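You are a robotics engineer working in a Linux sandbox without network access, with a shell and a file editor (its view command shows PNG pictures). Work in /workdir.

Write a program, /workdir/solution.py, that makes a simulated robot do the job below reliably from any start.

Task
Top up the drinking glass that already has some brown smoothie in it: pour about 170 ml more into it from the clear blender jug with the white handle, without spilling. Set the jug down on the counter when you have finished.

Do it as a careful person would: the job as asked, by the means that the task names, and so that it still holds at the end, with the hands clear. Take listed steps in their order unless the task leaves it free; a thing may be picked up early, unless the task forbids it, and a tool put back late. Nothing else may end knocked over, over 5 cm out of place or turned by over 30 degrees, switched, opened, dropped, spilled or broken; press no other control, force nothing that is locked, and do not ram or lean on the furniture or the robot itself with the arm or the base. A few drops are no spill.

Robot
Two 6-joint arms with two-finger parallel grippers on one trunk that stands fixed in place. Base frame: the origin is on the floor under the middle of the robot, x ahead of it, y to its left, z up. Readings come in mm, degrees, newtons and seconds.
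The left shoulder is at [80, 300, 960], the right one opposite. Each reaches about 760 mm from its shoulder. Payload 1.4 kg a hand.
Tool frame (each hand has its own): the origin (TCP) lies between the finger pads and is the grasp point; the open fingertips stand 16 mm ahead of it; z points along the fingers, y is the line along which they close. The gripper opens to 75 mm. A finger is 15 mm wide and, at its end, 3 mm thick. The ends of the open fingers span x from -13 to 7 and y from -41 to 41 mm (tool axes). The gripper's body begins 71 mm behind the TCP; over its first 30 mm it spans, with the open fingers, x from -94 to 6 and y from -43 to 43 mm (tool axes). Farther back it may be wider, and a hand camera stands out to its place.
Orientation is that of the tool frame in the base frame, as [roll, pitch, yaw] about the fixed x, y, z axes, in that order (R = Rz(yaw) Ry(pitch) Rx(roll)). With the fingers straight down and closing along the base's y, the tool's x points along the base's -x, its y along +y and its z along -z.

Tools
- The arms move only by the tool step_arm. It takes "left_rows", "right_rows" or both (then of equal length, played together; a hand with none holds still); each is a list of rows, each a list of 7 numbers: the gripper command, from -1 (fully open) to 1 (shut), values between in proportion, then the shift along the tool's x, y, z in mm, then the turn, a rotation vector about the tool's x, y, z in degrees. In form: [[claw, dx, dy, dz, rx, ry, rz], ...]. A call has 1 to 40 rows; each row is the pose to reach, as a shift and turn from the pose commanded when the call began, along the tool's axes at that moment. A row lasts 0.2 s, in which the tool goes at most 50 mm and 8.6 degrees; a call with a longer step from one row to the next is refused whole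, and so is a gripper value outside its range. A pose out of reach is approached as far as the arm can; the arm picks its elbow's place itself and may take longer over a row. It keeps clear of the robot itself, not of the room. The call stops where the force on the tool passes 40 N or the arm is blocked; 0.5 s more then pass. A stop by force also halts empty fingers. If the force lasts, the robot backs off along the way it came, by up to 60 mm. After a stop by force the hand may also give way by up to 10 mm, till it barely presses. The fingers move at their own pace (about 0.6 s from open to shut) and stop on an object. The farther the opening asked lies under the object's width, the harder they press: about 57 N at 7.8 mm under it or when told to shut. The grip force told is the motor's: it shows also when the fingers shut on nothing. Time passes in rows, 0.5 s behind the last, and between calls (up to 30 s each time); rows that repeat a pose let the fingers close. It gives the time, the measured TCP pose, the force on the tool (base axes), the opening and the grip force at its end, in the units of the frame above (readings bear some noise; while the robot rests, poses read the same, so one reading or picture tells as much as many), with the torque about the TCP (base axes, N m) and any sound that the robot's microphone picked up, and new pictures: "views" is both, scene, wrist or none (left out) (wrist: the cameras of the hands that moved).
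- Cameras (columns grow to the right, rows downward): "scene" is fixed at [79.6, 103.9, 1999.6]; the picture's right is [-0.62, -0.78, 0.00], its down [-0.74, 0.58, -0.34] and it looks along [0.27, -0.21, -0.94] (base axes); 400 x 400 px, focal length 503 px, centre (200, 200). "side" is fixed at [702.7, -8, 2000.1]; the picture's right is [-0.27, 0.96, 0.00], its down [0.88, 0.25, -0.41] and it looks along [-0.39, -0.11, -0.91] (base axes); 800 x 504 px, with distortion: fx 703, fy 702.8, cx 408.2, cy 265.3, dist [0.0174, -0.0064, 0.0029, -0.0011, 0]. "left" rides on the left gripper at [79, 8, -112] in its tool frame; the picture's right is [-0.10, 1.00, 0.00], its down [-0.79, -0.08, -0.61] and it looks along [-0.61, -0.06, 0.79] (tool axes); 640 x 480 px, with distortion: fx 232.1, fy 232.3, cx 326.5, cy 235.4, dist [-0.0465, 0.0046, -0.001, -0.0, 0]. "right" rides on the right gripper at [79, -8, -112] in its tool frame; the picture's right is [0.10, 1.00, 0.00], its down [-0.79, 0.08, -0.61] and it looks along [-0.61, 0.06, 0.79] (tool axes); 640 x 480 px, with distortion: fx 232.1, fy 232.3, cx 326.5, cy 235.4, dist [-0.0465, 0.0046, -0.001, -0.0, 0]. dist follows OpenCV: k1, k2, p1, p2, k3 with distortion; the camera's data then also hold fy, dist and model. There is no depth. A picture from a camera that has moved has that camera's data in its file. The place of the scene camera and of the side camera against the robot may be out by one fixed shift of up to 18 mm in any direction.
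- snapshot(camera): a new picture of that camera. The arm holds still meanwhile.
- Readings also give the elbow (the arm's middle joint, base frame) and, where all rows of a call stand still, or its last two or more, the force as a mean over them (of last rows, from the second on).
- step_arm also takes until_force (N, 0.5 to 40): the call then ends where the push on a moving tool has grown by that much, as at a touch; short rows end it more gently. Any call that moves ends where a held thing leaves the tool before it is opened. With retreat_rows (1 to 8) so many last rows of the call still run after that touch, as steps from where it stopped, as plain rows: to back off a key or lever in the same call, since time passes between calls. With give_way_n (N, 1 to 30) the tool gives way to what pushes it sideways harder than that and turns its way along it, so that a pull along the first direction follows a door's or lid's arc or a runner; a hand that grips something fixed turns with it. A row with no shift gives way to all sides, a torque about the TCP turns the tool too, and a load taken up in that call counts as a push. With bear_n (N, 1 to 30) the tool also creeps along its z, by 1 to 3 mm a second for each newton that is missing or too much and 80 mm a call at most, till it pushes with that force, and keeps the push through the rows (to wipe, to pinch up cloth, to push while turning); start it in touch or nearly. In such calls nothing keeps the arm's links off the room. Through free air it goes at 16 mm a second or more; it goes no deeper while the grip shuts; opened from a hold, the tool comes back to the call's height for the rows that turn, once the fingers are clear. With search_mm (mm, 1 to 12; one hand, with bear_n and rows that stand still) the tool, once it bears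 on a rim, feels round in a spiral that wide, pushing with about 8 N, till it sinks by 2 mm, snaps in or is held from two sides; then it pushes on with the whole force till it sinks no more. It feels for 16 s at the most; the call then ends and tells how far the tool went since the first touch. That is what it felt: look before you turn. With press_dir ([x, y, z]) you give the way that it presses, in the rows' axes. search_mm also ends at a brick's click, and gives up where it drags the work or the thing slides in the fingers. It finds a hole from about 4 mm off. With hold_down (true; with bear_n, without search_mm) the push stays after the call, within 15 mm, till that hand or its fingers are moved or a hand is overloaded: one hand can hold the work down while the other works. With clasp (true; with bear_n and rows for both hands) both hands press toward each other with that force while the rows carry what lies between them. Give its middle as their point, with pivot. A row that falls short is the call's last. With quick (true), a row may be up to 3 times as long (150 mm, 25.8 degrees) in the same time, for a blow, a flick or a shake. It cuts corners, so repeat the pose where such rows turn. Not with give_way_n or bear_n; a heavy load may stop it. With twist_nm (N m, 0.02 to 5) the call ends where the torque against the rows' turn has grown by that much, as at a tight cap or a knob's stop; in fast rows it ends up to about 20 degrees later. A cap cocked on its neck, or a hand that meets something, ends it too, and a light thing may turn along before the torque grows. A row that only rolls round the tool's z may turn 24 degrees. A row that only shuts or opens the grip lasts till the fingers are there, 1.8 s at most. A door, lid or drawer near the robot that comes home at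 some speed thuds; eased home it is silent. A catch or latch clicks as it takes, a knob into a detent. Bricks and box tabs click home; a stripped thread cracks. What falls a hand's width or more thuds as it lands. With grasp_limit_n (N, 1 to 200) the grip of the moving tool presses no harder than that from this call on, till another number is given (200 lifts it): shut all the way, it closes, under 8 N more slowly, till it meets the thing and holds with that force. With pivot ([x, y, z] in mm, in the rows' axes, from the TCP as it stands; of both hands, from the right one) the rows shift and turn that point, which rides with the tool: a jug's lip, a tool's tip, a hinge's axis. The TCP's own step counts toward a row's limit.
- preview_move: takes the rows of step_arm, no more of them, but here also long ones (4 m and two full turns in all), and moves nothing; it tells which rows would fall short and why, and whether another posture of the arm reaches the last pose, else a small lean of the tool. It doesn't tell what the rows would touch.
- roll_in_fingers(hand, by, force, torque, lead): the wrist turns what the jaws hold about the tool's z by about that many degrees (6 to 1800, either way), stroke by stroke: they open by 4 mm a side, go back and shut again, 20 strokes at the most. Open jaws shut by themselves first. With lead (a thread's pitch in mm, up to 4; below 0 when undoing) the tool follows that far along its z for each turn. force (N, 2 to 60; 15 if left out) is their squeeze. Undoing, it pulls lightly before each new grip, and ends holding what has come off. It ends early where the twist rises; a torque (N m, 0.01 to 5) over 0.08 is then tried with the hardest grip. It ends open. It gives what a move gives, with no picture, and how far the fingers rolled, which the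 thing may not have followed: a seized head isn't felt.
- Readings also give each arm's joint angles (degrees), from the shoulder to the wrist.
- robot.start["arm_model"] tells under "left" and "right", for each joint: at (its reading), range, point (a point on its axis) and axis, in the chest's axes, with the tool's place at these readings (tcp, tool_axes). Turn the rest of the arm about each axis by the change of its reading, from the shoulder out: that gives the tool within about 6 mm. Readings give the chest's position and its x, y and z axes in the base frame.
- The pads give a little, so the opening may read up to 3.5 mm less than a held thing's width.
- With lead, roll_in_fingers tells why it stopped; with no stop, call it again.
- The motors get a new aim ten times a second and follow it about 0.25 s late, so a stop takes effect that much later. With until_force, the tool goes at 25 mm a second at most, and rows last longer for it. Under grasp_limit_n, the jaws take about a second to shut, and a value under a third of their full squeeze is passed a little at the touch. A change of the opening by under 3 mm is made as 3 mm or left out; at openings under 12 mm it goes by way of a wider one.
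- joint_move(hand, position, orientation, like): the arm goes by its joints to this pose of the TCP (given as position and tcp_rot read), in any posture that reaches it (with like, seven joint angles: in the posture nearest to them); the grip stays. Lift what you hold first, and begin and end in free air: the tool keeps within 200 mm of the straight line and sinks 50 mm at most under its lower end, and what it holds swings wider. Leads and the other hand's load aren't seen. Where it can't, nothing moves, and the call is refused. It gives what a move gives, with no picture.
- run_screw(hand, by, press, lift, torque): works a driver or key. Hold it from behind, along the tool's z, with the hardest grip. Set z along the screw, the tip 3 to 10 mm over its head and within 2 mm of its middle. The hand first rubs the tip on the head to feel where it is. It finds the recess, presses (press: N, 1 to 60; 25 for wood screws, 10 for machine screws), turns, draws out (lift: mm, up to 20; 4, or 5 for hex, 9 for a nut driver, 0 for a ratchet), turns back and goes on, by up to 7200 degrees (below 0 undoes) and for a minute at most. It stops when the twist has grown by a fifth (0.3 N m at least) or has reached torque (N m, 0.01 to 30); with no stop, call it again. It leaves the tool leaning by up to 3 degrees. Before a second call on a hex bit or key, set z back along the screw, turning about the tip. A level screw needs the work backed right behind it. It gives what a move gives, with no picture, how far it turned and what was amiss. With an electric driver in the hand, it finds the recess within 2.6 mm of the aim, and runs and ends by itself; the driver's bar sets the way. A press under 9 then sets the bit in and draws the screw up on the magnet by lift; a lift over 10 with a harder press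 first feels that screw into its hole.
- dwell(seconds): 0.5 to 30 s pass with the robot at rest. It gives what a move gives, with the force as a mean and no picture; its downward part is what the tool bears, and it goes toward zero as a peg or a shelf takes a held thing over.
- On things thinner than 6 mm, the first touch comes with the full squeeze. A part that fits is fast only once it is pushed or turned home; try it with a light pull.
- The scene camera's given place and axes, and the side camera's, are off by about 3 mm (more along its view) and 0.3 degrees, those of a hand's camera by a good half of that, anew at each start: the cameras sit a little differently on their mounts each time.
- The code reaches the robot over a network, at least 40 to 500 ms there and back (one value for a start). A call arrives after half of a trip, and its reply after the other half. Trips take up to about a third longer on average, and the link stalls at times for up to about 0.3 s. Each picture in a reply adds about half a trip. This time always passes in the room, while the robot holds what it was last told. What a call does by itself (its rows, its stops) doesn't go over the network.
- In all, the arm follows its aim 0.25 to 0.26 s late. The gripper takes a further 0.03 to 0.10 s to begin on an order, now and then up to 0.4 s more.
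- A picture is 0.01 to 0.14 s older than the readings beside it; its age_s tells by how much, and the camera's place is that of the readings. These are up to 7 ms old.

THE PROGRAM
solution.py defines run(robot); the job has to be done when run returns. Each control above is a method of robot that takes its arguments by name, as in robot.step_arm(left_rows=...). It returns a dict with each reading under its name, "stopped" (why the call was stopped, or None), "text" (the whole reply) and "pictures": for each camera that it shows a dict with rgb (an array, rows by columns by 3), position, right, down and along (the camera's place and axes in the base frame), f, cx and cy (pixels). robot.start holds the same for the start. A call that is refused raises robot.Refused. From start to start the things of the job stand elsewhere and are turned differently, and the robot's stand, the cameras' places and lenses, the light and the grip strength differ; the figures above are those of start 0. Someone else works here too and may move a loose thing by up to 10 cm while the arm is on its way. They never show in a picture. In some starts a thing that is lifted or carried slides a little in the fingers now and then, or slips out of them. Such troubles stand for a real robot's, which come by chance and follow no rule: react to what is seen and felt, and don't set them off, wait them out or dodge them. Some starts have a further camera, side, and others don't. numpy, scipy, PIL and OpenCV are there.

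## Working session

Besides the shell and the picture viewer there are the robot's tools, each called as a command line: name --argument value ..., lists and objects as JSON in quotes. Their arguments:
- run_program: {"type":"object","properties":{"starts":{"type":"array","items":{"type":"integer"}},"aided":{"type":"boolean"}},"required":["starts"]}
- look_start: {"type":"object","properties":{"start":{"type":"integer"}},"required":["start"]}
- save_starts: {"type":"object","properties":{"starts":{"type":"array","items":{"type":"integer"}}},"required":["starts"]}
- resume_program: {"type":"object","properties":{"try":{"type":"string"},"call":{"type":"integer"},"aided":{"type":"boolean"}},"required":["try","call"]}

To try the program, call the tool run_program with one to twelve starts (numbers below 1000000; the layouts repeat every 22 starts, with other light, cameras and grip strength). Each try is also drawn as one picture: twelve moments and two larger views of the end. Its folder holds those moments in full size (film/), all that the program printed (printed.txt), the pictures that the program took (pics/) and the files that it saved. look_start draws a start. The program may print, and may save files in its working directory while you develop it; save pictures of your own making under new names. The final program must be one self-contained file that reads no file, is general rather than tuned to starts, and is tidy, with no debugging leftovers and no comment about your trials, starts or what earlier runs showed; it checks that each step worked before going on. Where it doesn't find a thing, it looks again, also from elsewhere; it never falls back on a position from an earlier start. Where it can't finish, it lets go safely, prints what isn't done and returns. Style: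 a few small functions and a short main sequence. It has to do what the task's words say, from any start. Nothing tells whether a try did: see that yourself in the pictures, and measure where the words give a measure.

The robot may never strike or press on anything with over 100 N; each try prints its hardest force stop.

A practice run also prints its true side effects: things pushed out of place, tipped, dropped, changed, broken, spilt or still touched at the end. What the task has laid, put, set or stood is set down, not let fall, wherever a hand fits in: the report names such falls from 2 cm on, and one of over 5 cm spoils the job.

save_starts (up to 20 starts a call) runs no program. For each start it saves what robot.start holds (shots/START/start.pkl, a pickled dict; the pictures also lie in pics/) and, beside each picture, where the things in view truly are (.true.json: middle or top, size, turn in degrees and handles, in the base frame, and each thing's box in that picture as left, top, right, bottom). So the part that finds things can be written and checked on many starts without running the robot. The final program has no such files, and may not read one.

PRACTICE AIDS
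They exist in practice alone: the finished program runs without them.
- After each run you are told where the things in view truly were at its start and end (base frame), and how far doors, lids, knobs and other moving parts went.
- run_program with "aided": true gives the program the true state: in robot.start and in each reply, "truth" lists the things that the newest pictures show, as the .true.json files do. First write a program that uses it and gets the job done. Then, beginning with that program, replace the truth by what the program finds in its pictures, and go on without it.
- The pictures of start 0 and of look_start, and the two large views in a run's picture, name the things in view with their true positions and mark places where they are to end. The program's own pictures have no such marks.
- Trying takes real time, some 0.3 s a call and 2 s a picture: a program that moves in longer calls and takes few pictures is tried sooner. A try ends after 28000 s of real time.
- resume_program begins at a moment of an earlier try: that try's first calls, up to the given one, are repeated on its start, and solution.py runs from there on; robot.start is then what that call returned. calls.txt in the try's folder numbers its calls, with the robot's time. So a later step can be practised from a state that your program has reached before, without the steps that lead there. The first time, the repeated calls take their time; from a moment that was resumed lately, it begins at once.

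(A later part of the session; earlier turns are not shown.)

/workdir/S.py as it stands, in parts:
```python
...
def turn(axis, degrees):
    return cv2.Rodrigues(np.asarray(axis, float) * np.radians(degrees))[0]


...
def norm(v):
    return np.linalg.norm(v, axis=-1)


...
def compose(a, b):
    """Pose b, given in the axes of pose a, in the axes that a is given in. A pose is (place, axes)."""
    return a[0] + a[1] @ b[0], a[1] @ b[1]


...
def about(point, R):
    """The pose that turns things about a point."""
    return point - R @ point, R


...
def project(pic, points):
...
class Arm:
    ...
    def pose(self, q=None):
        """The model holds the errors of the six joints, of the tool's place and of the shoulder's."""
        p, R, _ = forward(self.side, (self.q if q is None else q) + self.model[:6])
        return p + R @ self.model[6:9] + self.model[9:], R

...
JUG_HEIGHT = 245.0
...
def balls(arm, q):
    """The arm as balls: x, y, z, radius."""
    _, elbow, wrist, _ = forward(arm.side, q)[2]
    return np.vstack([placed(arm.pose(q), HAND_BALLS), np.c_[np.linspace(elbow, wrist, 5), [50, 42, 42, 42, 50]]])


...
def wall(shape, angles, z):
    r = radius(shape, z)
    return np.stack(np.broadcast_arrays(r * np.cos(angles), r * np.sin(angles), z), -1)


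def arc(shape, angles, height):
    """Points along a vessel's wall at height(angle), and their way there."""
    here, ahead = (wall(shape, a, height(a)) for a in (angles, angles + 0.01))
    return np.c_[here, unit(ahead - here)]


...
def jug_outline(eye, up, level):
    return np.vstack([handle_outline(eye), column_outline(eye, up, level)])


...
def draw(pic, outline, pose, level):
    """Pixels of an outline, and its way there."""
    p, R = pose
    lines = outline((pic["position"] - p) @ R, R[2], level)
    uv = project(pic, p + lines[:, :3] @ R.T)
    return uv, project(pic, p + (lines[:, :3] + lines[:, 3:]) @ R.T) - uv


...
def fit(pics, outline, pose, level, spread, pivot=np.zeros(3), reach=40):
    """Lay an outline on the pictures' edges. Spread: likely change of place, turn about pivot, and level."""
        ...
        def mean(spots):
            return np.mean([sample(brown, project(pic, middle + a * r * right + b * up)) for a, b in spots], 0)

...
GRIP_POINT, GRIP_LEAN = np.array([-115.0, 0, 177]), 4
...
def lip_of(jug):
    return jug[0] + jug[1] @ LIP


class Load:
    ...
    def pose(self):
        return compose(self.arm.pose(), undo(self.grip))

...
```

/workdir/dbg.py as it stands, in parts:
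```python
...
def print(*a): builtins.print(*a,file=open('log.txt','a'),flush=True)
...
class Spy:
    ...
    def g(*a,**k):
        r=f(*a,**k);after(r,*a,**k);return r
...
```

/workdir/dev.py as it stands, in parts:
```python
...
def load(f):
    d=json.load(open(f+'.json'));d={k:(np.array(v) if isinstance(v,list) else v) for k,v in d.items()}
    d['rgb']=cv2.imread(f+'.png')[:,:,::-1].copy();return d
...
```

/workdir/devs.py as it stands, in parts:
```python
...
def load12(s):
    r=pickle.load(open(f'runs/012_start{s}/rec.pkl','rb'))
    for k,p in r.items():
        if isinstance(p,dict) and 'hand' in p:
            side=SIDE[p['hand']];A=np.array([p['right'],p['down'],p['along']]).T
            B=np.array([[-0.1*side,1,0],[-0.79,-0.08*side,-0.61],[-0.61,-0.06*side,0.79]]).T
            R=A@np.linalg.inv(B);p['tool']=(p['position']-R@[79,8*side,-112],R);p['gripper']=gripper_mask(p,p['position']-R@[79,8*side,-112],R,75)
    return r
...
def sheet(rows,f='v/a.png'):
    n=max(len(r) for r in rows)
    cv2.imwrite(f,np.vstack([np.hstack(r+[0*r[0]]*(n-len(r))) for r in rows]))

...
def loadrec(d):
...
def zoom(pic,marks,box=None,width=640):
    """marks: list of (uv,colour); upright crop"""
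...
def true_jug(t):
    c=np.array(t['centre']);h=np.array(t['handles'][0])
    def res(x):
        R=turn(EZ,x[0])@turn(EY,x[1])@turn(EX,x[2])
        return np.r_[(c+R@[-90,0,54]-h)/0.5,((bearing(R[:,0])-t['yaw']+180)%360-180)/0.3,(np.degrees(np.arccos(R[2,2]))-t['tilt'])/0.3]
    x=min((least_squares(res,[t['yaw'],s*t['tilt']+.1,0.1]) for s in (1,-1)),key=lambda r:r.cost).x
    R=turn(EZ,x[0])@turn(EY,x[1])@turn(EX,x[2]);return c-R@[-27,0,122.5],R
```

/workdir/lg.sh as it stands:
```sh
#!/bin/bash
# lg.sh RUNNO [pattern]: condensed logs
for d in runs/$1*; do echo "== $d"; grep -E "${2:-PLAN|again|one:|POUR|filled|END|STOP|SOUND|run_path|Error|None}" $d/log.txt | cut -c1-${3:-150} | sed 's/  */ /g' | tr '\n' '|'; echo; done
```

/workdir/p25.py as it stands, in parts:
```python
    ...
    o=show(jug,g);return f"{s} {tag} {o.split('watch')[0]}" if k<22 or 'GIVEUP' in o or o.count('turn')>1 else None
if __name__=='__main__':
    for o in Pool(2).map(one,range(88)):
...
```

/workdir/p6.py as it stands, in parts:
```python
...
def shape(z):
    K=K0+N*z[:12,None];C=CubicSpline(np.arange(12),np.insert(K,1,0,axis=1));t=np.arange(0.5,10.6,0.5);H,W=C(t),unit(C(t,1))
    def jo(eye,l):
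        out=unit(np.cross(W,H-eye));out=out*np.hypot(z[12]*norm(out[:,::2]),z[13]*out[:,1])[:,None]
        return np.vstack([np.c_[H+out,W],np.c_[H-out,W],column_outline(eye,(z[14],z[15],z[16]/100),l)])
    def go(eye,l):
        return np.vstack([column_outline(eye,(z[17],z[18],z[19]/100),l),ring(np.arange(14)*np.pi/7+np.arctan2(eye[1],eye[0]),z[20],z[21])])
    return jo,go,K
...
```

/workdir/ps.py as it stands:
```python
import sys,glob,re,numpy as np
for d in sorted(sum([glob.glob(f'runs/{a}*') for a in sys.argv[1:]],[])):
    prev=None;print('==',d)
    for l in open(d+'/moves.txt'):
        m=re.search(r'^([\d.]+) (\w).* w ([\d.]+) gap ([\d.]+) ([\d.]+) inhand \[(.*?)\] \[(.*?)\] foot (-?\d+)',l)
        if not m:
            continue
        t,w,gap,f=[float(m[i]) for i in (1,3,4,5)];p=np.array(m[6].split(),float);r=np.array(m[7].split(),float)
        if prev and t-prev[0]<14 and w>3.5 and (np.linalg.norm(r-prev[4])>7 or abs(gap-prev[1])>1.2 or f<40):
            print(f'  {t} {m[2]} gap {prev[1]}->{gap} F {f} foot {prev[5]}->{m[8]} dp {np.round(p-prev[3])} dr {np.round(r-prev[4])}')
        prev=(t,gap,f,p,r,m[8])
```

run_program --starts '[12,5,13,1,8,9,17,18]' --aided true

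```text
start 12: the program ran to its end; ended at 113 s after 225 calls; force stops 0; side effects: none; picture: runs/039_start12/film.png
truly, at the start (base frame, mm): blender jug middle [615.0, -85.0, 1063.0], turned 15.0 degrees; patterned glass middle [547.0, 169.0, 997.0], turned 123.0 degrees; top left drawer middle [624.0, 445.0, 813.0], slid to 0.0 (shut 0.0, open 475.0); pulse button middle [653.0, 540.0, 986.0], slid to -0.0 (shut 0.0, open 4.0)
truly, at the end (base frame, mm): blender jug middle [618.0, -88.0, 1063.0], turned -9.0 degrees; patterned glass middle [547.0, 169.0, 997.0], turned 123.0 degrees
truly, parts that move: top left drawer slides from 0 (shut) to 475 (open) mm: 0 at the start, 0 to 0 on the way, 0 at the end; pulse button slides from 0 (shut) to 4 (open) mm: -0 at the start, -0 to -0 on the way, -0 at the end

start 5: the program ran to its end; ended at 417 s after 492 calls; force stops 0; side effects: spilled 35 ml or g; something was spilt; picture: runs/039_start5/film.png
truly, at the start (base frame, mm): blender jug middle [640.0, -109.0, 1063.0], turned -102.0 degrees; patterned glass middle [597.0, 157.0, 997.0], turned -31.0 degrees; right counter cupboard door middle [527.0, -279.0, 530.0], turned to 0.0 degrees (shut 0.0, open 108.0)
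truly, at the end (base frame, mm): blender jug middle [527.0, -15.0, 1063.0], turned -107.0 degrees; patterned glass middle [597.0, 157.0, 997.0], turned -31.0 degrees
truly, parts that move: right counter cupboard door turns from 0 (shut) to 108 (open) degrees: 0 at the start, 0 to 0 on the way, 0 at the end; pulse button slides from 0 (shut) to 4 (open) mm: -0 at the start, -0 to -0 on the way, -0 at the end; top left drawer slides from 0 (shut) to 475 (open) mm: 0 at the start, 0 to 0 on the way, 0 at the end; blender speed dial turns from 0 (shut) to 135 (open) degrees: 0 at the start, 0 to 0 on the way, 0 at the end

start 13: the program ran to its end; ended at 177 s after 271 calls; force stops 0; side effects: none; picture: runs/039_start13/film.png
truly, at the start (base frame, mm): blender jug middle [560.0, -232.0, 1063.0], turned -11.0 degrees; patterned glass middle [595.0, -14.0, 997.0], turned -81.0 degrees; top left drawer middle [624.0, 445.0, 813.0], slid to 0.0 (shut 0.0, open 475.0); pulse button middle [653.0, 540.0, 986.0], slid to -0.0 (shut 0.0, open 4.0)
truly, at the end (base frame, mm): blender jug middle [563.0, -257.0, 1063.0], turned 49.0 degrees; patterned glass middle [595.0, -14.0, 997.0], turned -81.0 degrees
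truly, parts that move: top left drawer slides from 0 (shut) to 475 (open) mm: 0 at the start, 0 to 0 on the way, 0 at the end; pulse button slides from 0 (shut) to 4 (open) mm: -0 at the start, -0 to -0 on the way, -0 at the end

start 1: the program ran to its end; ended at 184 s after 259 calls; force stops 0; side effects: none; picture: runs/039_start1/film.png
truly, at the start (base frame, mm): blender jug middle [455.0, -89.0, 1063.0], turned -155.0 degrees; patterned glass middle [515.0, 88.0, 997.0], turned -16.0 degrees; pulse button middle [603.0, 490.0, 986.0], slid to -0.0 (shut 0.0, open 4.0); top left drawer middle [574.0, 395.0, 813.0], slid to 0.0 (shut 0.0, open 475.0); blender speed dial middle [597.0, 550.0, 993.0], turned to 0.0 degrees (shut 0.0, open 135.0); blender base middle [697.0, 525.0, 1005.0], turned -90.0 degrees
truly, at the end (base frame, mm): blender jug middle [438.0, -75.0, 1063.0], turned -99.0 degrees; patterned glass middle [515.0, 88.0, 997.0], turned -16.0 degrees; pulse button middle [603.0, 490.0, 986.0], slid to -0.0 (shut 0.0, open 4.0)
truly, parts that move: pulse button slides from 0 (shut) to 4 (open) mm: -0 at the start, -0 to -0 on the way, -0 at the end; top left drawer slides from 0 (shut) to 475 (open) mm: 0 at the start, 0 to 0 on the way, 0 at the end; blender speed dial turns from 0 (shut) to 135 (open) degrees: 0 at the start, 0 to 0 on the way, 0 at the end; drive coupling turns from 0 (shut) to 360 (open) degrees: 0 at the start, 0 to 0 on the way, 0 at the end

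start 8: the program ran to its end; ended at 152 s after 244 calls; force stops 0; side effects: none; picture: runs/039_start8/film.png
truly, at the start (base frame, mm): blender jug middle [572.0, -111.0, 1063.0], turned 115.0 degrees; patterned glass middle [646.0, 198.0, 997.0], turned 170.0 degrees; top left drawer middle [674.0, 445.0, 813.0], slid to 0.0 (shut 0.0, open 475.0); right counter cupboard door middle [477.0, -379.0, 530.0], turned to 0.0 degrees (shut 0.0, open 108.0)
truly, at the end (base frame, mm): blender jug middle [552.0, -99.0, 1063.0], turned 55.0 degrees; patterned glass middle [646.0, 198.0, 997.0], turned 170.0 degrees
truly, parts that move: top left drawer slides from 0 (shut) to 475 (open) mm: 0 at the start, 0 to 0 on the way, 0 at the end; right counter cupboard door turns from 0 (shut) to 108 (open) degrees: 0 at the start, 0 to 0 on the way, 0 at the end

start 9: the program ran to its end; ended at 188 s after 261 calls; force stops 0; side effects: none; picture: runs/039_start9/film.png
truly, at the start (base frame, mm): blender jug middle [499.0, -82.0, 1063.0], turned -173.0 degrees; patterned glass middle [642.0, 155.0, 997.0], turned -49.0 degrees; top left drawer middle [574.0, 495.0, 813.0], slid to 0.0 (shut 0.0, open 475.0); spinach leaf middle [643.0, -363.0, 960.0], turned -101.0 degrees; spinach leaf middle [656.0, -486.0, 958.0], turned -124.0 degrees; pulse button middle [603.0, 590.0, 986.0], slid to -0.0 (shut 0.0, open 4.0); dish cloth middle [465.0, -828.0, 941.0], its own corners [[350.0, -784.0, 941.0], [351.0, -785.0, 943.0], [569.0, -769.0, 943.0], [569.0, -767.0, 941.0]], 52% lying open
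truly, at the end (base frame, mm): blender jug middle [500.0, -70.0, 1063.0], turned -150.0 degrees; patterned glass middle [642.0, 155.0, 997.0], turned -49.0 degrees; spinach leaf middle [643.0, -363.0, 960.0], turned -101.0 degrees
truly, parts that move: top left drawer slides from 0 (shut) to 475 (open) mm: 0 at the start, 0 to 0 on the way, 0 at the end; pulse button slides from 0 (shut) to 4 (open) mm: -0 at the start, -0 to -0 on the way, -0 at the end; blender speed dial turns from 0 (shut) to 135 (open) degrees: 0 at the start, 0 to 0 on the way, 0 at the end; drive coupling turns from 0 (shut) to 360 (open) degrees: 0 at the start, 0 to 0 on the way, 0 at the end

start 17: the program ran to its end; ended at 148 s after 207 calls; force stops 0; side effects: none; picture: runs/039_start17/film.png
truly, at the start (base frame, mm): blender jug middle [554.0, -248.0, 1063.0], turned 96.0 degrees; patterned glass middle [562.0, 20.0, 997.0], turned 63.0 degrees; top left drawer middle [674.0, 395.0, 813.0], slid to 0.0 (shut 0.0, open 475.0); right counter cupboard door middle [477.0, -429.0, 530.0], turned to 0.0 degrees (shut 0.0, open 108.0); second left drawer middle [674.0, 395.0, 662.0], slid to 0.0 (shut 0.0, open 475.0)
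truly, at the end (base frame, mm): blender jug middle [553.0, -247.0, 1063.0], turned 99.0 degrees; patterned glass middle [562.0, 20.0, 997.0], turned 63.0 degrees
truly, parts that move: top left drawer slides from 0 (shut) to 475 (open) mm: 0 at the start, 0 to 0 on the way, 0 at the end; right counter cupboard door turns from 0 (shut) to 108 (open) degrees: 0 at the start, 0 to 0 on the way, 0 at the end; second left drawer slides from 0 (shut) to 475 (open) mm: 0 at the start, 0 to 0 on the way, 0 at the end

start 18: the program ran to its end; ended at 120 s after 230 calls; force stops 0; side effects: none; picture: runs/039_start18/film.png
truly, at the start (base frame, mm): blender jug middle [492.0, -135.0, 1063.0], turned 74.0 degrees; patterned glass middle [646.0, 254.0, 997.0], turned 111.0 degrees; top left drawer middle [624.0, 495.0, 813.0], slid to 0.0 (shut 0.0, open 475.0)
truly, at the end (base frame, mm): blender jug middle [490.0, -132.0, 1063.0], turned 75.0 degrees; patterned glass middle [646.0, 254.0, 997.0], turned 111.0 degrees
truly, parts that move: top left drawer slides from 0 (shut) to 475 (open) mm: 0 at the start, 0 to 0 on the way, 0 at the end
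```

```bash
cd /workdir; sed -i 's/{2:-[^}]*}/{2:-PLAN|again|Not done|POUR|filled|END|STOP|SOUND|run_path|Error|None}/' lg.sh; ./lg.sh 039 "" 110 | cut -c1-1500; python ps.py 039 | head -50
```

```text
== runs/039_start1
PLAN L- p25 s-10 turn -95 (4.96) [0. 0.]|PLAN R- p10 s0 POUR 0 (2.98) |108 POUR brim 70.0 have 102 goal 278|156 filled 86.3 ml 274|END 182.8 glass +167 jug -166|
== runs/039_start12
PLAN L+ p10 s0 POUR 30 (3.10) |53 POUR brim 69.0 have 102 goal 279|92 filled 87.4 ml 279|END 111.9 glass +175 jug -173|
== runs/039_start13
5 find 3 [0.27, 0.43] None true yaw -11.0 tilt 0 [560.0, -232.0, 1063.0] [595. -14. 940.]|12 find 3 [0.25, 0.4] None true yaw -11.0 tilt 0 [560.0, -232.0, 1063.0] [595. -14. 940.]|19 find 3 [0.26, 0.4] None true yaw -11.0 tilt 0 [560.0, -232.0, 1063.0] [595. -14. 940.]|26 find 3 [0.28, 0.43] None true yaw -11.0 tilt 0 [560.0, -232.0, 1063.0] [595. -14. 940.]|PLAN R+ p15 s85 turn 48 (3.67) [0. 0.]|70 find 3 [0.28, 0.44] None true yaw 48.0 tilt 0 [567.0, -252.0, 1063.0] [595. -14. 940.]|PLAN R+ p10 s0 POUR 80 (2.11) |123 POUR brim 69.0 have 96 goal 272|161 filled 86.2 ml 274|END 176.0 glass +178 jug -168|
== runs/039_start17
PLAN R+ p10 s0 POUR 80 (1.99) |75 POUR brim 69.5 have 101 goal 277|127 filled 87.4 ml 279|END 145.8 glass +176 jug -167|
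== runs/039_start18
PLAN L+ p3 s0 POUR 30 (3.13) |58 POUR brim 67.5 have 105 goal 275|97 filled 86.5 ml 275|END 119.3 glass +170 jug -162|
== runs/039_start5
PLAN L- p3 s0 turn -103 (5.13) [-60. 50.]|Trying again: the handle is not before the hand|PLAN L- p10 s0 turn -103 (5.10) [-60. 50.]|PLAN L- p10 s0 turn -105 (4.54) [-53. 50.]|PLAN L- p10 s0 POUR -60 (3.43) |192 POUR brim 69.5 have 111 goal 276|Trying again: the jug has shifted over the glass|PLAN L- p10 s0 POUR -60 (3.39) |331 POUR brim 74.0 have 239 goal 276|384 filled 87.2 ml 278|END 414.6 glass +174 jug -208|
== runs/039_start8
PLAN R+ p10 s25 turn 55 (4.21) [0. 0.]|PLAN L+ p10 s0 POUR 40 (2.94) | STOPPED 81.5 stopped in row 5 (left hand): the arm was blocked; the commanded pose is now the measured one|99 POUR brim 68.5 have 103 goal 280|132 filled 86.8 ml 276|END 150.9 glass +178 jug -167|
== runs/039_start9
PLAN L- p3 s0 turn -148 (4.72) [0. 0.]|PLAN L- p10 s0 POUR -60 (3.11) |109 POUR brim 70.5 have 101 goal 278|157 filled 87.4 ml 279|END 186.6 glass +183 jug -180|
== runs/039_start1
== runs/039_start12
== runs/039_start13
== runs/039_start17
== runs/039_start18
== runs/039_start5
== runs/039_start8
  79.4 l gap 16.7->27.5 F 1.7 foot 25->0 dp [-1.  3. -2.] dr [10. 21. -1.]
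  83.5 l gap 27.5->16.7 F 54.9 foot 0->3 dp [2. 0. 7.] dr [ -2. -20. -11.]
== runs/039_start9
```

```bash
cd /workdir; grep -E "lip|POUR" runs/039_start5/log.txt | awk '$1>184 && $1<235' | sed 's/  */ /g' | cut -c1-170; awk '$1>188 && $1<232' runs/039_start5/moves.txt | sed 's/  */ /g' | cut -c1-110 | awk 'NR%3==0'; grep -E "reach|inspect" runs/039_start5/log.txt | cut -c1-120
```

```text
185.2 lip [0.55, 0.34] 1 41.1 ml 100 tilt 42.3 40.4 42 seen [-28.7 7.6 195.2] true [-10.6 16. 187.7] [ 1.1 -0.1 2. ] [ 3.6 -0.3 -4.2]
187.3 lip [0.54, 0.36] 1 41.2 ml 101 tilt 52.9 49.0 54 seen [ -9. -3.1 170.6] true [ 16.5 17.7 151.3] [3.2 2.2 2.8] [ 4.9 -4.3 -5.9]
189.6 lip [0.54, 0.27, 0.31, 0.27] 1 42.7 ml 106 tilt 63.5 62.3 68 seen [-10.7 3.4 153.4] true [ 19.3 31.8 137.1] [4.9 3.4 3.4] [ 9. -5.2 -5.9]
191.8 lip [0.56, 0.28] 1 44.8 ml 113 tilt 63.5 63.9 69 seen [ 2.7 11.5 145.1] true [ 22.7 36.8 128.4] [2.3 5. 2.9] [ 7.7 -4.3 -4.1]
192 POUR brim 69.5 have 111 goal 276
191.8 lip [0.54, 0.29] 1 44.2 ml 111 tilt 63.5 62.8 69 seen [ -4.2 6.2 147.8] true [ 22.7 36.8 128.4] [2.9 8.1 4.3] [10. -5.5 -5. ]
195.3 lip [0.54, 0.29] 1 45.6 ml 116 tilt 64.7 64.2 70 seen [ -6.7 -0.6 148.3] true [ 20.9 27.9 130.8] [0.8 9.9 0.9] [ 9.8 -4.5 -4.3]
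197.2 lip [0.55, 0.27] 1 49.1 ml 128 tilt 65.9 64.6 70 seen [ -1.6 2.3 149.9] true [ 21.9 28.7 133.6] [-0.2 8.2 1.7] [ 8.2 -4.6 -4.4]
199.0 lip [0.54, 0.27] 1 53.0 ml 142 tilt 66.7 66.4 72 seen [ 3.4 9.4 145. ] true [ 20. 31.2 130.4] [0.2 7.4 2.3] [ 6.8 -4.3 -3. ]
200.8 lip [0.55, 0.25] 1 60.0 ml 168 tilt 67.4 66.0 73 seen [-10.3 0.7 149.3] true [ 19.2 34. 130.3] [0.5 4.4 3.6] [ 8.4 -5.2 -7.6]
202.7 lip [0.55, 0.24] 1 65.5 ml 189 tilt 67.6 67.5 73 seen [ -7.9 5.8 144.7] true [ 21. 33.6 131.2] [-1.7 8.7 5.3] [ 8.3 -4. -5.7]
204.5 lip [0.54, 0.23, 0.28, 0.26] 1 69.6 ml 205 tilt 68.1 66.3 74 seen [ -7.3 -1.1 149.7] true [ 21.6 34.3 128.4] [0. 5.2 2.3] [ 7.9 -6. -8.1]
206.5 lip [0.53, 0.24, 0.29, 0.27] 1 74.3 ml 224 tilt 68.4 66.4 74 seen [ 1.2 6.7 150.4] true [ 22.6 34.9 128.3] [1.9 3.7 5.9] [ 5.2 -6.4 -6.4]
208.5 lip [0.5, 0.24] 1 77.1 ml 235 tilt 68.5 65.1 74 seen [ -8. -1.8 150.2] true [ 22.6 35.5 123. ] [3.7 5.8 4.4] [ 7.7 -7.6 -8.6]
210.4 lip [0.51, 0.23, 0.29, 0.25] 1 78.2 ml 240 tilt 68.7 74.1 74 seen [ 32.2 44.6 128.8] true [ 24.6 36.5 126. ] [-2.1 -1.8 -1.9] [-2.8 1.6 2.6]
195.3 l goal [ 21 23 70 8 158 -69] q-goal [ 0.1 -0. -0.3 -0.2 -0.3 -0. ] err [ 0.5 -1.2 2.6] w 9.4 gap 17.2 52
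200.8 l goal [ 21 24 68 6 159 -73] q-goal [-0. 0.2 -0.7 0.9 0.2 0.7] err [-0.3 0.4 0.5] w 9.1 gap 17.2 51.5 in
206.5 l goal [ 21 25 66 5 159 -75] q-goal [ 0.1 -0.2 0.1 0.3 -0.3 -0. ] err [-0. -1. 0.4] w 8.5 gap 17.2 52.2 
212.5 l goal [ 19 20 73 11 156 -60] q-goal [-0.2 0.1 0.2 -0.1 -0.4 0.2] err [ 1.3 0.8 -2. ] w 8.1 gap 17.2 51.
218.0 l goal [ 11 9 77 30 144 -28] q-goal [ 0.1 -0. -0.4 0.2 -0.1 0.5] err [ 0.1 -0.8 1.7] w 8.1 gap 17.2 52.3
223.8 l goal [ 1 -5 99 22 127 7] q-goal [-0.1 0. 0.4 0. -0.4 -0. ] err [-0. -0.2 -3.5] w 8.1 gap 17.2 52.1 inh
229.1 l goal [ -1 -18 117 6 113 0] q-goal [-0. -0.5 0.3 -0.4 -0.6 -0.3] err [-0.6 -1.4 2.2] w 8.1 gap 17.2 51.
23 inspect [0.37, 0.41]
46 inspect [0.37, 0.41]
61 reach [0.5, 0.52] [ 633.9 -136.5  949.2] -99 true yaw -102.0 tilt 0 [640.0, -109.0, 1063.0]
88 inspect [0.4, 0.41]
104 reach [0.52, 0.55] [579.8 -83.2 945.3] -103 true yaw -104.0 tilt 0 [588.0, -62.0, 1063.0]
129 inspect [0.41, 0.41]
143 reach [0.53, 0.57] [528.6 -34.8 943.3] -103 true yaw -104.0 tilt 0 [537.0, -14.0, 1063.0]
267 inspect [0.41, 0.44]
282 reach [0.53, 0.55] [518.9 -34.  942.4] -105 true yaw -106.0 tilt 0 [530.0, -15.0, 1063.0]
```

View /workdir/runs/039_start5/film.png

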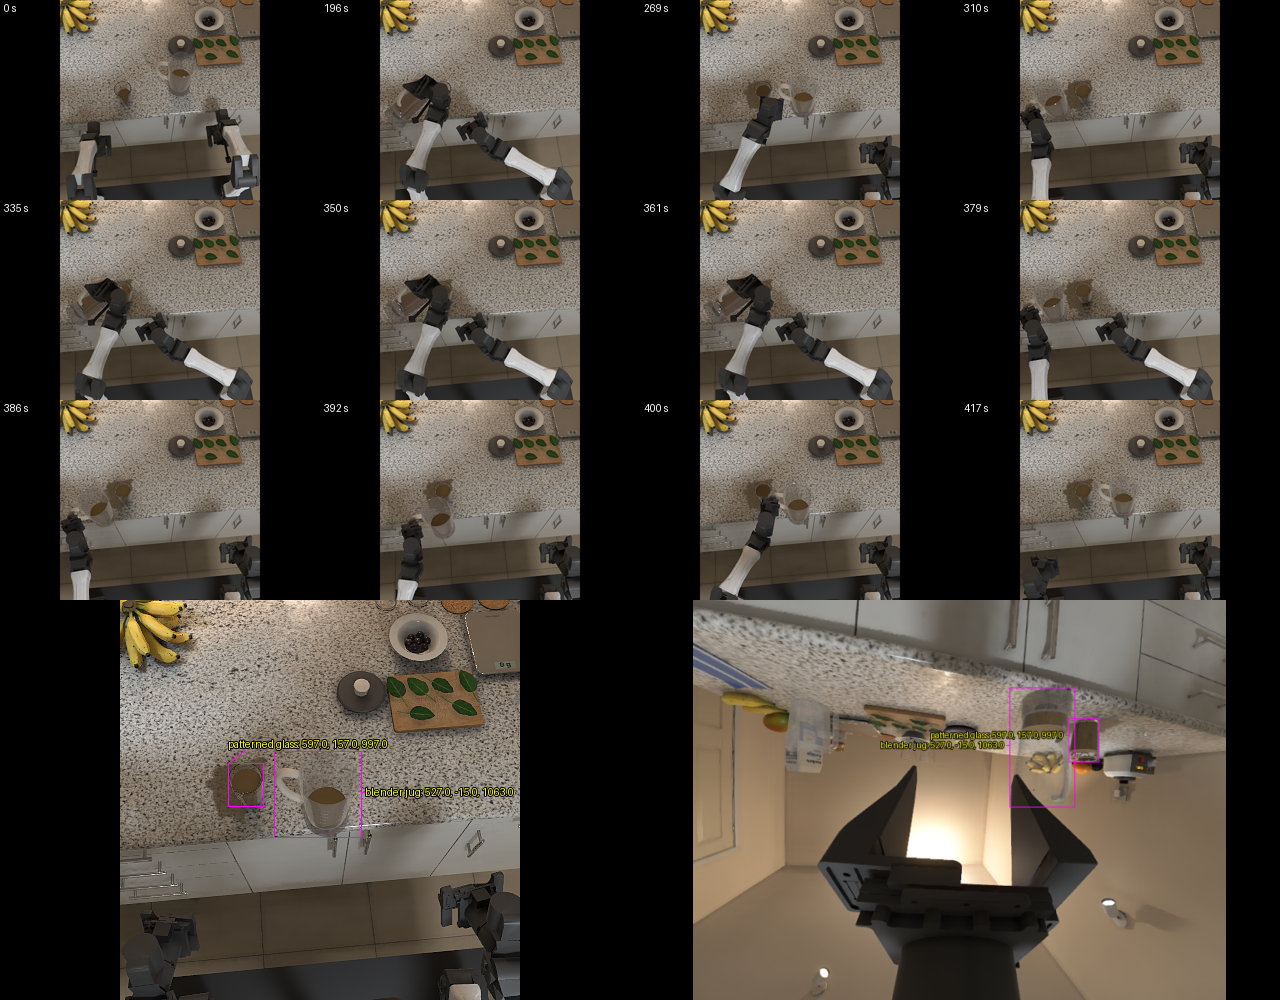

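```bash
cd /workdir; cat > p26.py <<'E'
from devs import *
import sys
F=loadrec(sys.argv[1]);rows=[]
for t0 in map(float,sys.argv[2:]):
    f=[f for f in F if f['outline']=='jug_outline' and len(f['pics'])==2 and f['t']>=t0][0]
    off=[g for g in F if g['outline']=='glass_outline' and g['t']<=f['t'] and len(g['pics'])==1][-1]
    off=off['result'][0][0]-off['glass'];T=true_jug(f['jug']);T=(T[0]+off,T[1])
    print(f['t'],off,f['result'][2],fit(f['pics'],jug_outline,T,f['result'][1],[2,2,2,.5,.5,.5,5],GRIP_POINT)[1:])
    lv=fit(f['pics'],jug_outline,T,f['result'][1],[2,2,2,.5,.5,.5,8],GRIP_POINT)[1]
    rows.append([zoom(p,[(draw(p,jug_outline,T,lv)[0],(0,255,0)),(draw(p,jug_outline,*f['result'][:2])[0],(0,0,255))],width=700) for p in f['pics']])
sheet(rows)
E
python p26.py runs/039_start5 185 200.5
```

```text
185.2 [-4.7  4.   0.1] 0.34403457231511597 (np.float64(72.1218144520906), np.float64(0.30958688826913694))
200.8 [-4.   4.4 -0.2] 0.2523077049466256 (np.float64(13.16673001494032), np.float64(0.2845211322362738))
```

View /workdir/v/a.png

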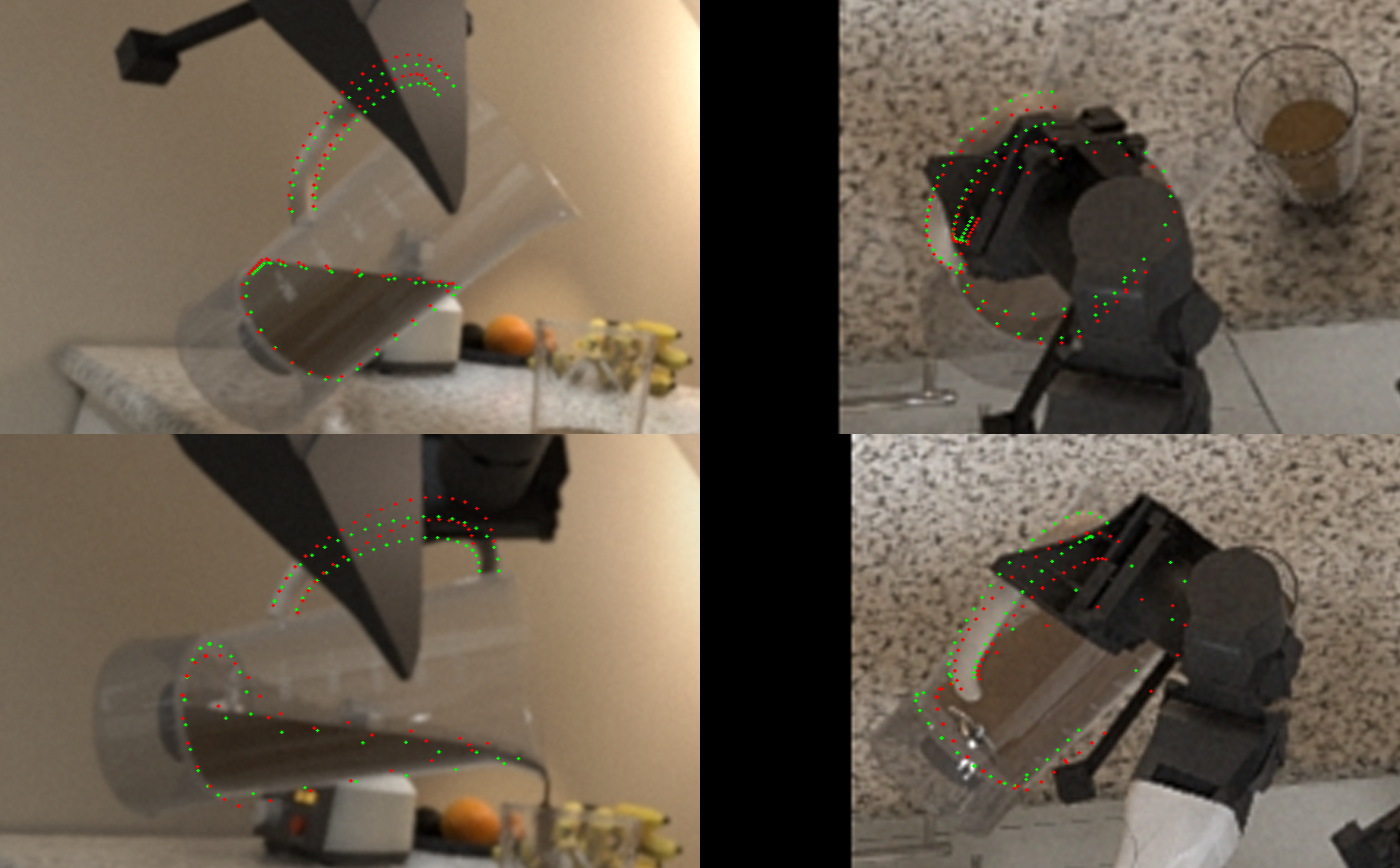

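```bash
cd /workdir; cat > mkset2.py <<'E'
from devs import *
import glob,sys
out=[]
for d in sorted(sum([glob.glob(f'runs/{a}*') for a in sys.argv[2:]],[])):
    F=loadrec(d);M=pickle.load(open(d+'/moves.pkl','rb'));ts=[float(l.split()[0]) for l in open(d+'/moves.txt')];n=0;seen=set();off=None
    for f in F:
        if f['outline']=='glass_outline' and len(f['pics'])==1: off=f['result'][0][0]-f['glass']
        if f['outline']=='jug_outline' and len(f['pics'])==2 and f['jug']['tilt']>55 and off is not None and id(f['pics'][1]) not in seen:
            seen.add(id(f['pics'][1]));n+=1
            if n%7!=2: continue
            m=[m for m,t in zip(M,ts) if t<=f['t']+.01 and m[6]>3][-1];T=true_jug(f['jug']);T=(T[0]+off*[1,1,0],T[1])
            pics=[{k:cv2.imencode('.png',v)[1] if k in('rgb','gripper') else v for k,v in p.items() if k!='colours'} for p in f['pics']]
            out.append((d[5:],f['t'],pics,T,f['start'][1],m[0],m[5],f['result']))
pickle.dump(out,open(sys.argv[1],'wb'));print(len(out))
E
python mkset2.py v/set2.pkl 035 036 038 039; cat > p27.py <<'E'
from devs import *
import sys
from multiprocessing import Pool
SET=pickle.load(open(sys.argv[1],'rb'))
class FA(Arm):
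    def __init__(s,side): s.side=side;s.model=np.zeros(12)
def dec(p): return {k:cv2.imdecode(v,-1) if k in('rgb','gripper') else v for k,v in p.items()}
def masked(pic,body,grow):
    mask=pic['gripper'].copy() if 'gripper' in pic else np.zeros(pic['rgb'].shape[:2],np.uint8)
    for uv,b in zip(project(pic,body[:,:3]),body):
        cv2.circle(mask,tuple(int(x) for x in uv),int((b[3]+grow)*pic['f']/((b[:3]-pic['position'])@pic['along'])),255,-1)
    return dict(pic,gripper=mask)
OUT=(0,49.4,0.064)
def shell(eye,up,level):
    facing=np.arctan2(eye[1],eye[0]);half=np.arccos(min(60/np.hypot(*eye[:2]),0.7))
    angles=facing+np.repeat([half,-half],8);z=np.tile(np.linspace(10,225,8),2);s=wall(OUT,angles,z)
    return np.vstack([np.c_[s,wall(OUT,angles,z+1)-s],arc(OUT,np.linspace(0.6,2*np.pi-0.6,12),lambda _:JUG_HEIGHT),arc(OUT,facing+np.linspace(-.8,.8,5)*half,lambda _:0)])
def rich(eye,up,level): return np.vstack([jug_outline(eye,up,level),shell(eye,up,level)])
VAR={'base':(None,jug_outline),'mask':(0,jug_outline),'rich':(None,rich),'both':(0,rich)}
def one(i):
    d,t,pics,T,level,side,q,res=SET[i];pics=[dec(p) for p in pics];arm=FA(side);body=balls(arm,q);body[:,:3]+=T[0]+T[1]@GRIP_POINT-arm.pose(q)[0]
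    out=[]
    for name,(grow,outline) in VAR.items():
        P=pics if grow is None else [masked(p,body,grow) for p in pics];r=np.random.default_rng(i);es=[]
        for k in range(2):
            p,R=about(GRIP_POINT,turn(r.normal(0,3,3),1));pose=compose(T,(p+r.normal(0,3,3),R))
            for _ in range(3): pose,_,sc=fit(P,outline,pose,level,[4,4,6,3,3,3,3],GRIP_POINT)
            es.append(norm((lip_of(pose)-lip_of(T))[:2]))
        out.append(es)
    return d,out
if __name__=='__main__':
    res=Pool(2).map(one,range(len(SET)));print(*VAR)
    for d in sorted({r[0] for r in res}):
        a=np.array([r[1] for r in res if r[0]==d]);print(d,len(a),' '.join(f'{x.mean():4.0f}/{x.max():3.0f}' for x in a.transpose(1,0,2)))
    a=np.array([r[1] for r in res]).transpose(1,0,2).reshape(len(VAR),-1);print(np.percentile(a,[50,90,98],axis=1))
E
time OMP_NUM_THREADS=1 python p27.py v/set2.pkl
```

```text
71
base mask rich both
036_start11 3    5/  6    5/  7    6/  9    7/  8
036_start12 5    3/  6    4/ 14    3/  6    3/  6
036_start3 3    9/ 16   12/ 14    7/ 11    8/ 12
036_start6 4    8/ 17    4/  7   13/ 17    5/  7
036_start8 1    7/  9   10/ 12   11/ 13    8/  8
036_start9 4    5/  9    6/ 11    5/  8    4/  6
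038_start12 4    5/  7    5/  6    3/  4    3/  4
038_start14 4    4/  7    4/  7    6/  9    5/  6
038_start3 4   12/ 32   11/ 30    7/  9    8/ 10
038_start7 3    7/ 29    6/ 26    7/ 28    7/ 25
038_start8 4    8/ 11    7/ 10    6/ 10    6/ 10
039_start1 4    6/  9    6/  8    7/  8    5/  7
039_start12 4    4/  8    5/ 10    3/  6    2/  5
039_start13 4    2/  5    3/  5    2/  4    2/  4
039_start17 4    8/ 13   12/ 21   10/ 19    7/ 12
039_start18 4    6/  7    4/  7    8/ 11    7/ 11
039_start5 5    9/ 13    9/ 17    6/ 12    7/ 20
039_start8 4    6/ 14    6/  9    5/  7    4/  6
039_start9 3   11/ 14    3/  5    6/ 12    4/  6
[[ 5.8  5.4  5.7  4.5]
 [11.7 11.8 10.9  8.4]
 [15.9 19.2 16.3 12.1]]
real	0m49.407s
user	1m36.163s
sys	0m0.459s
```

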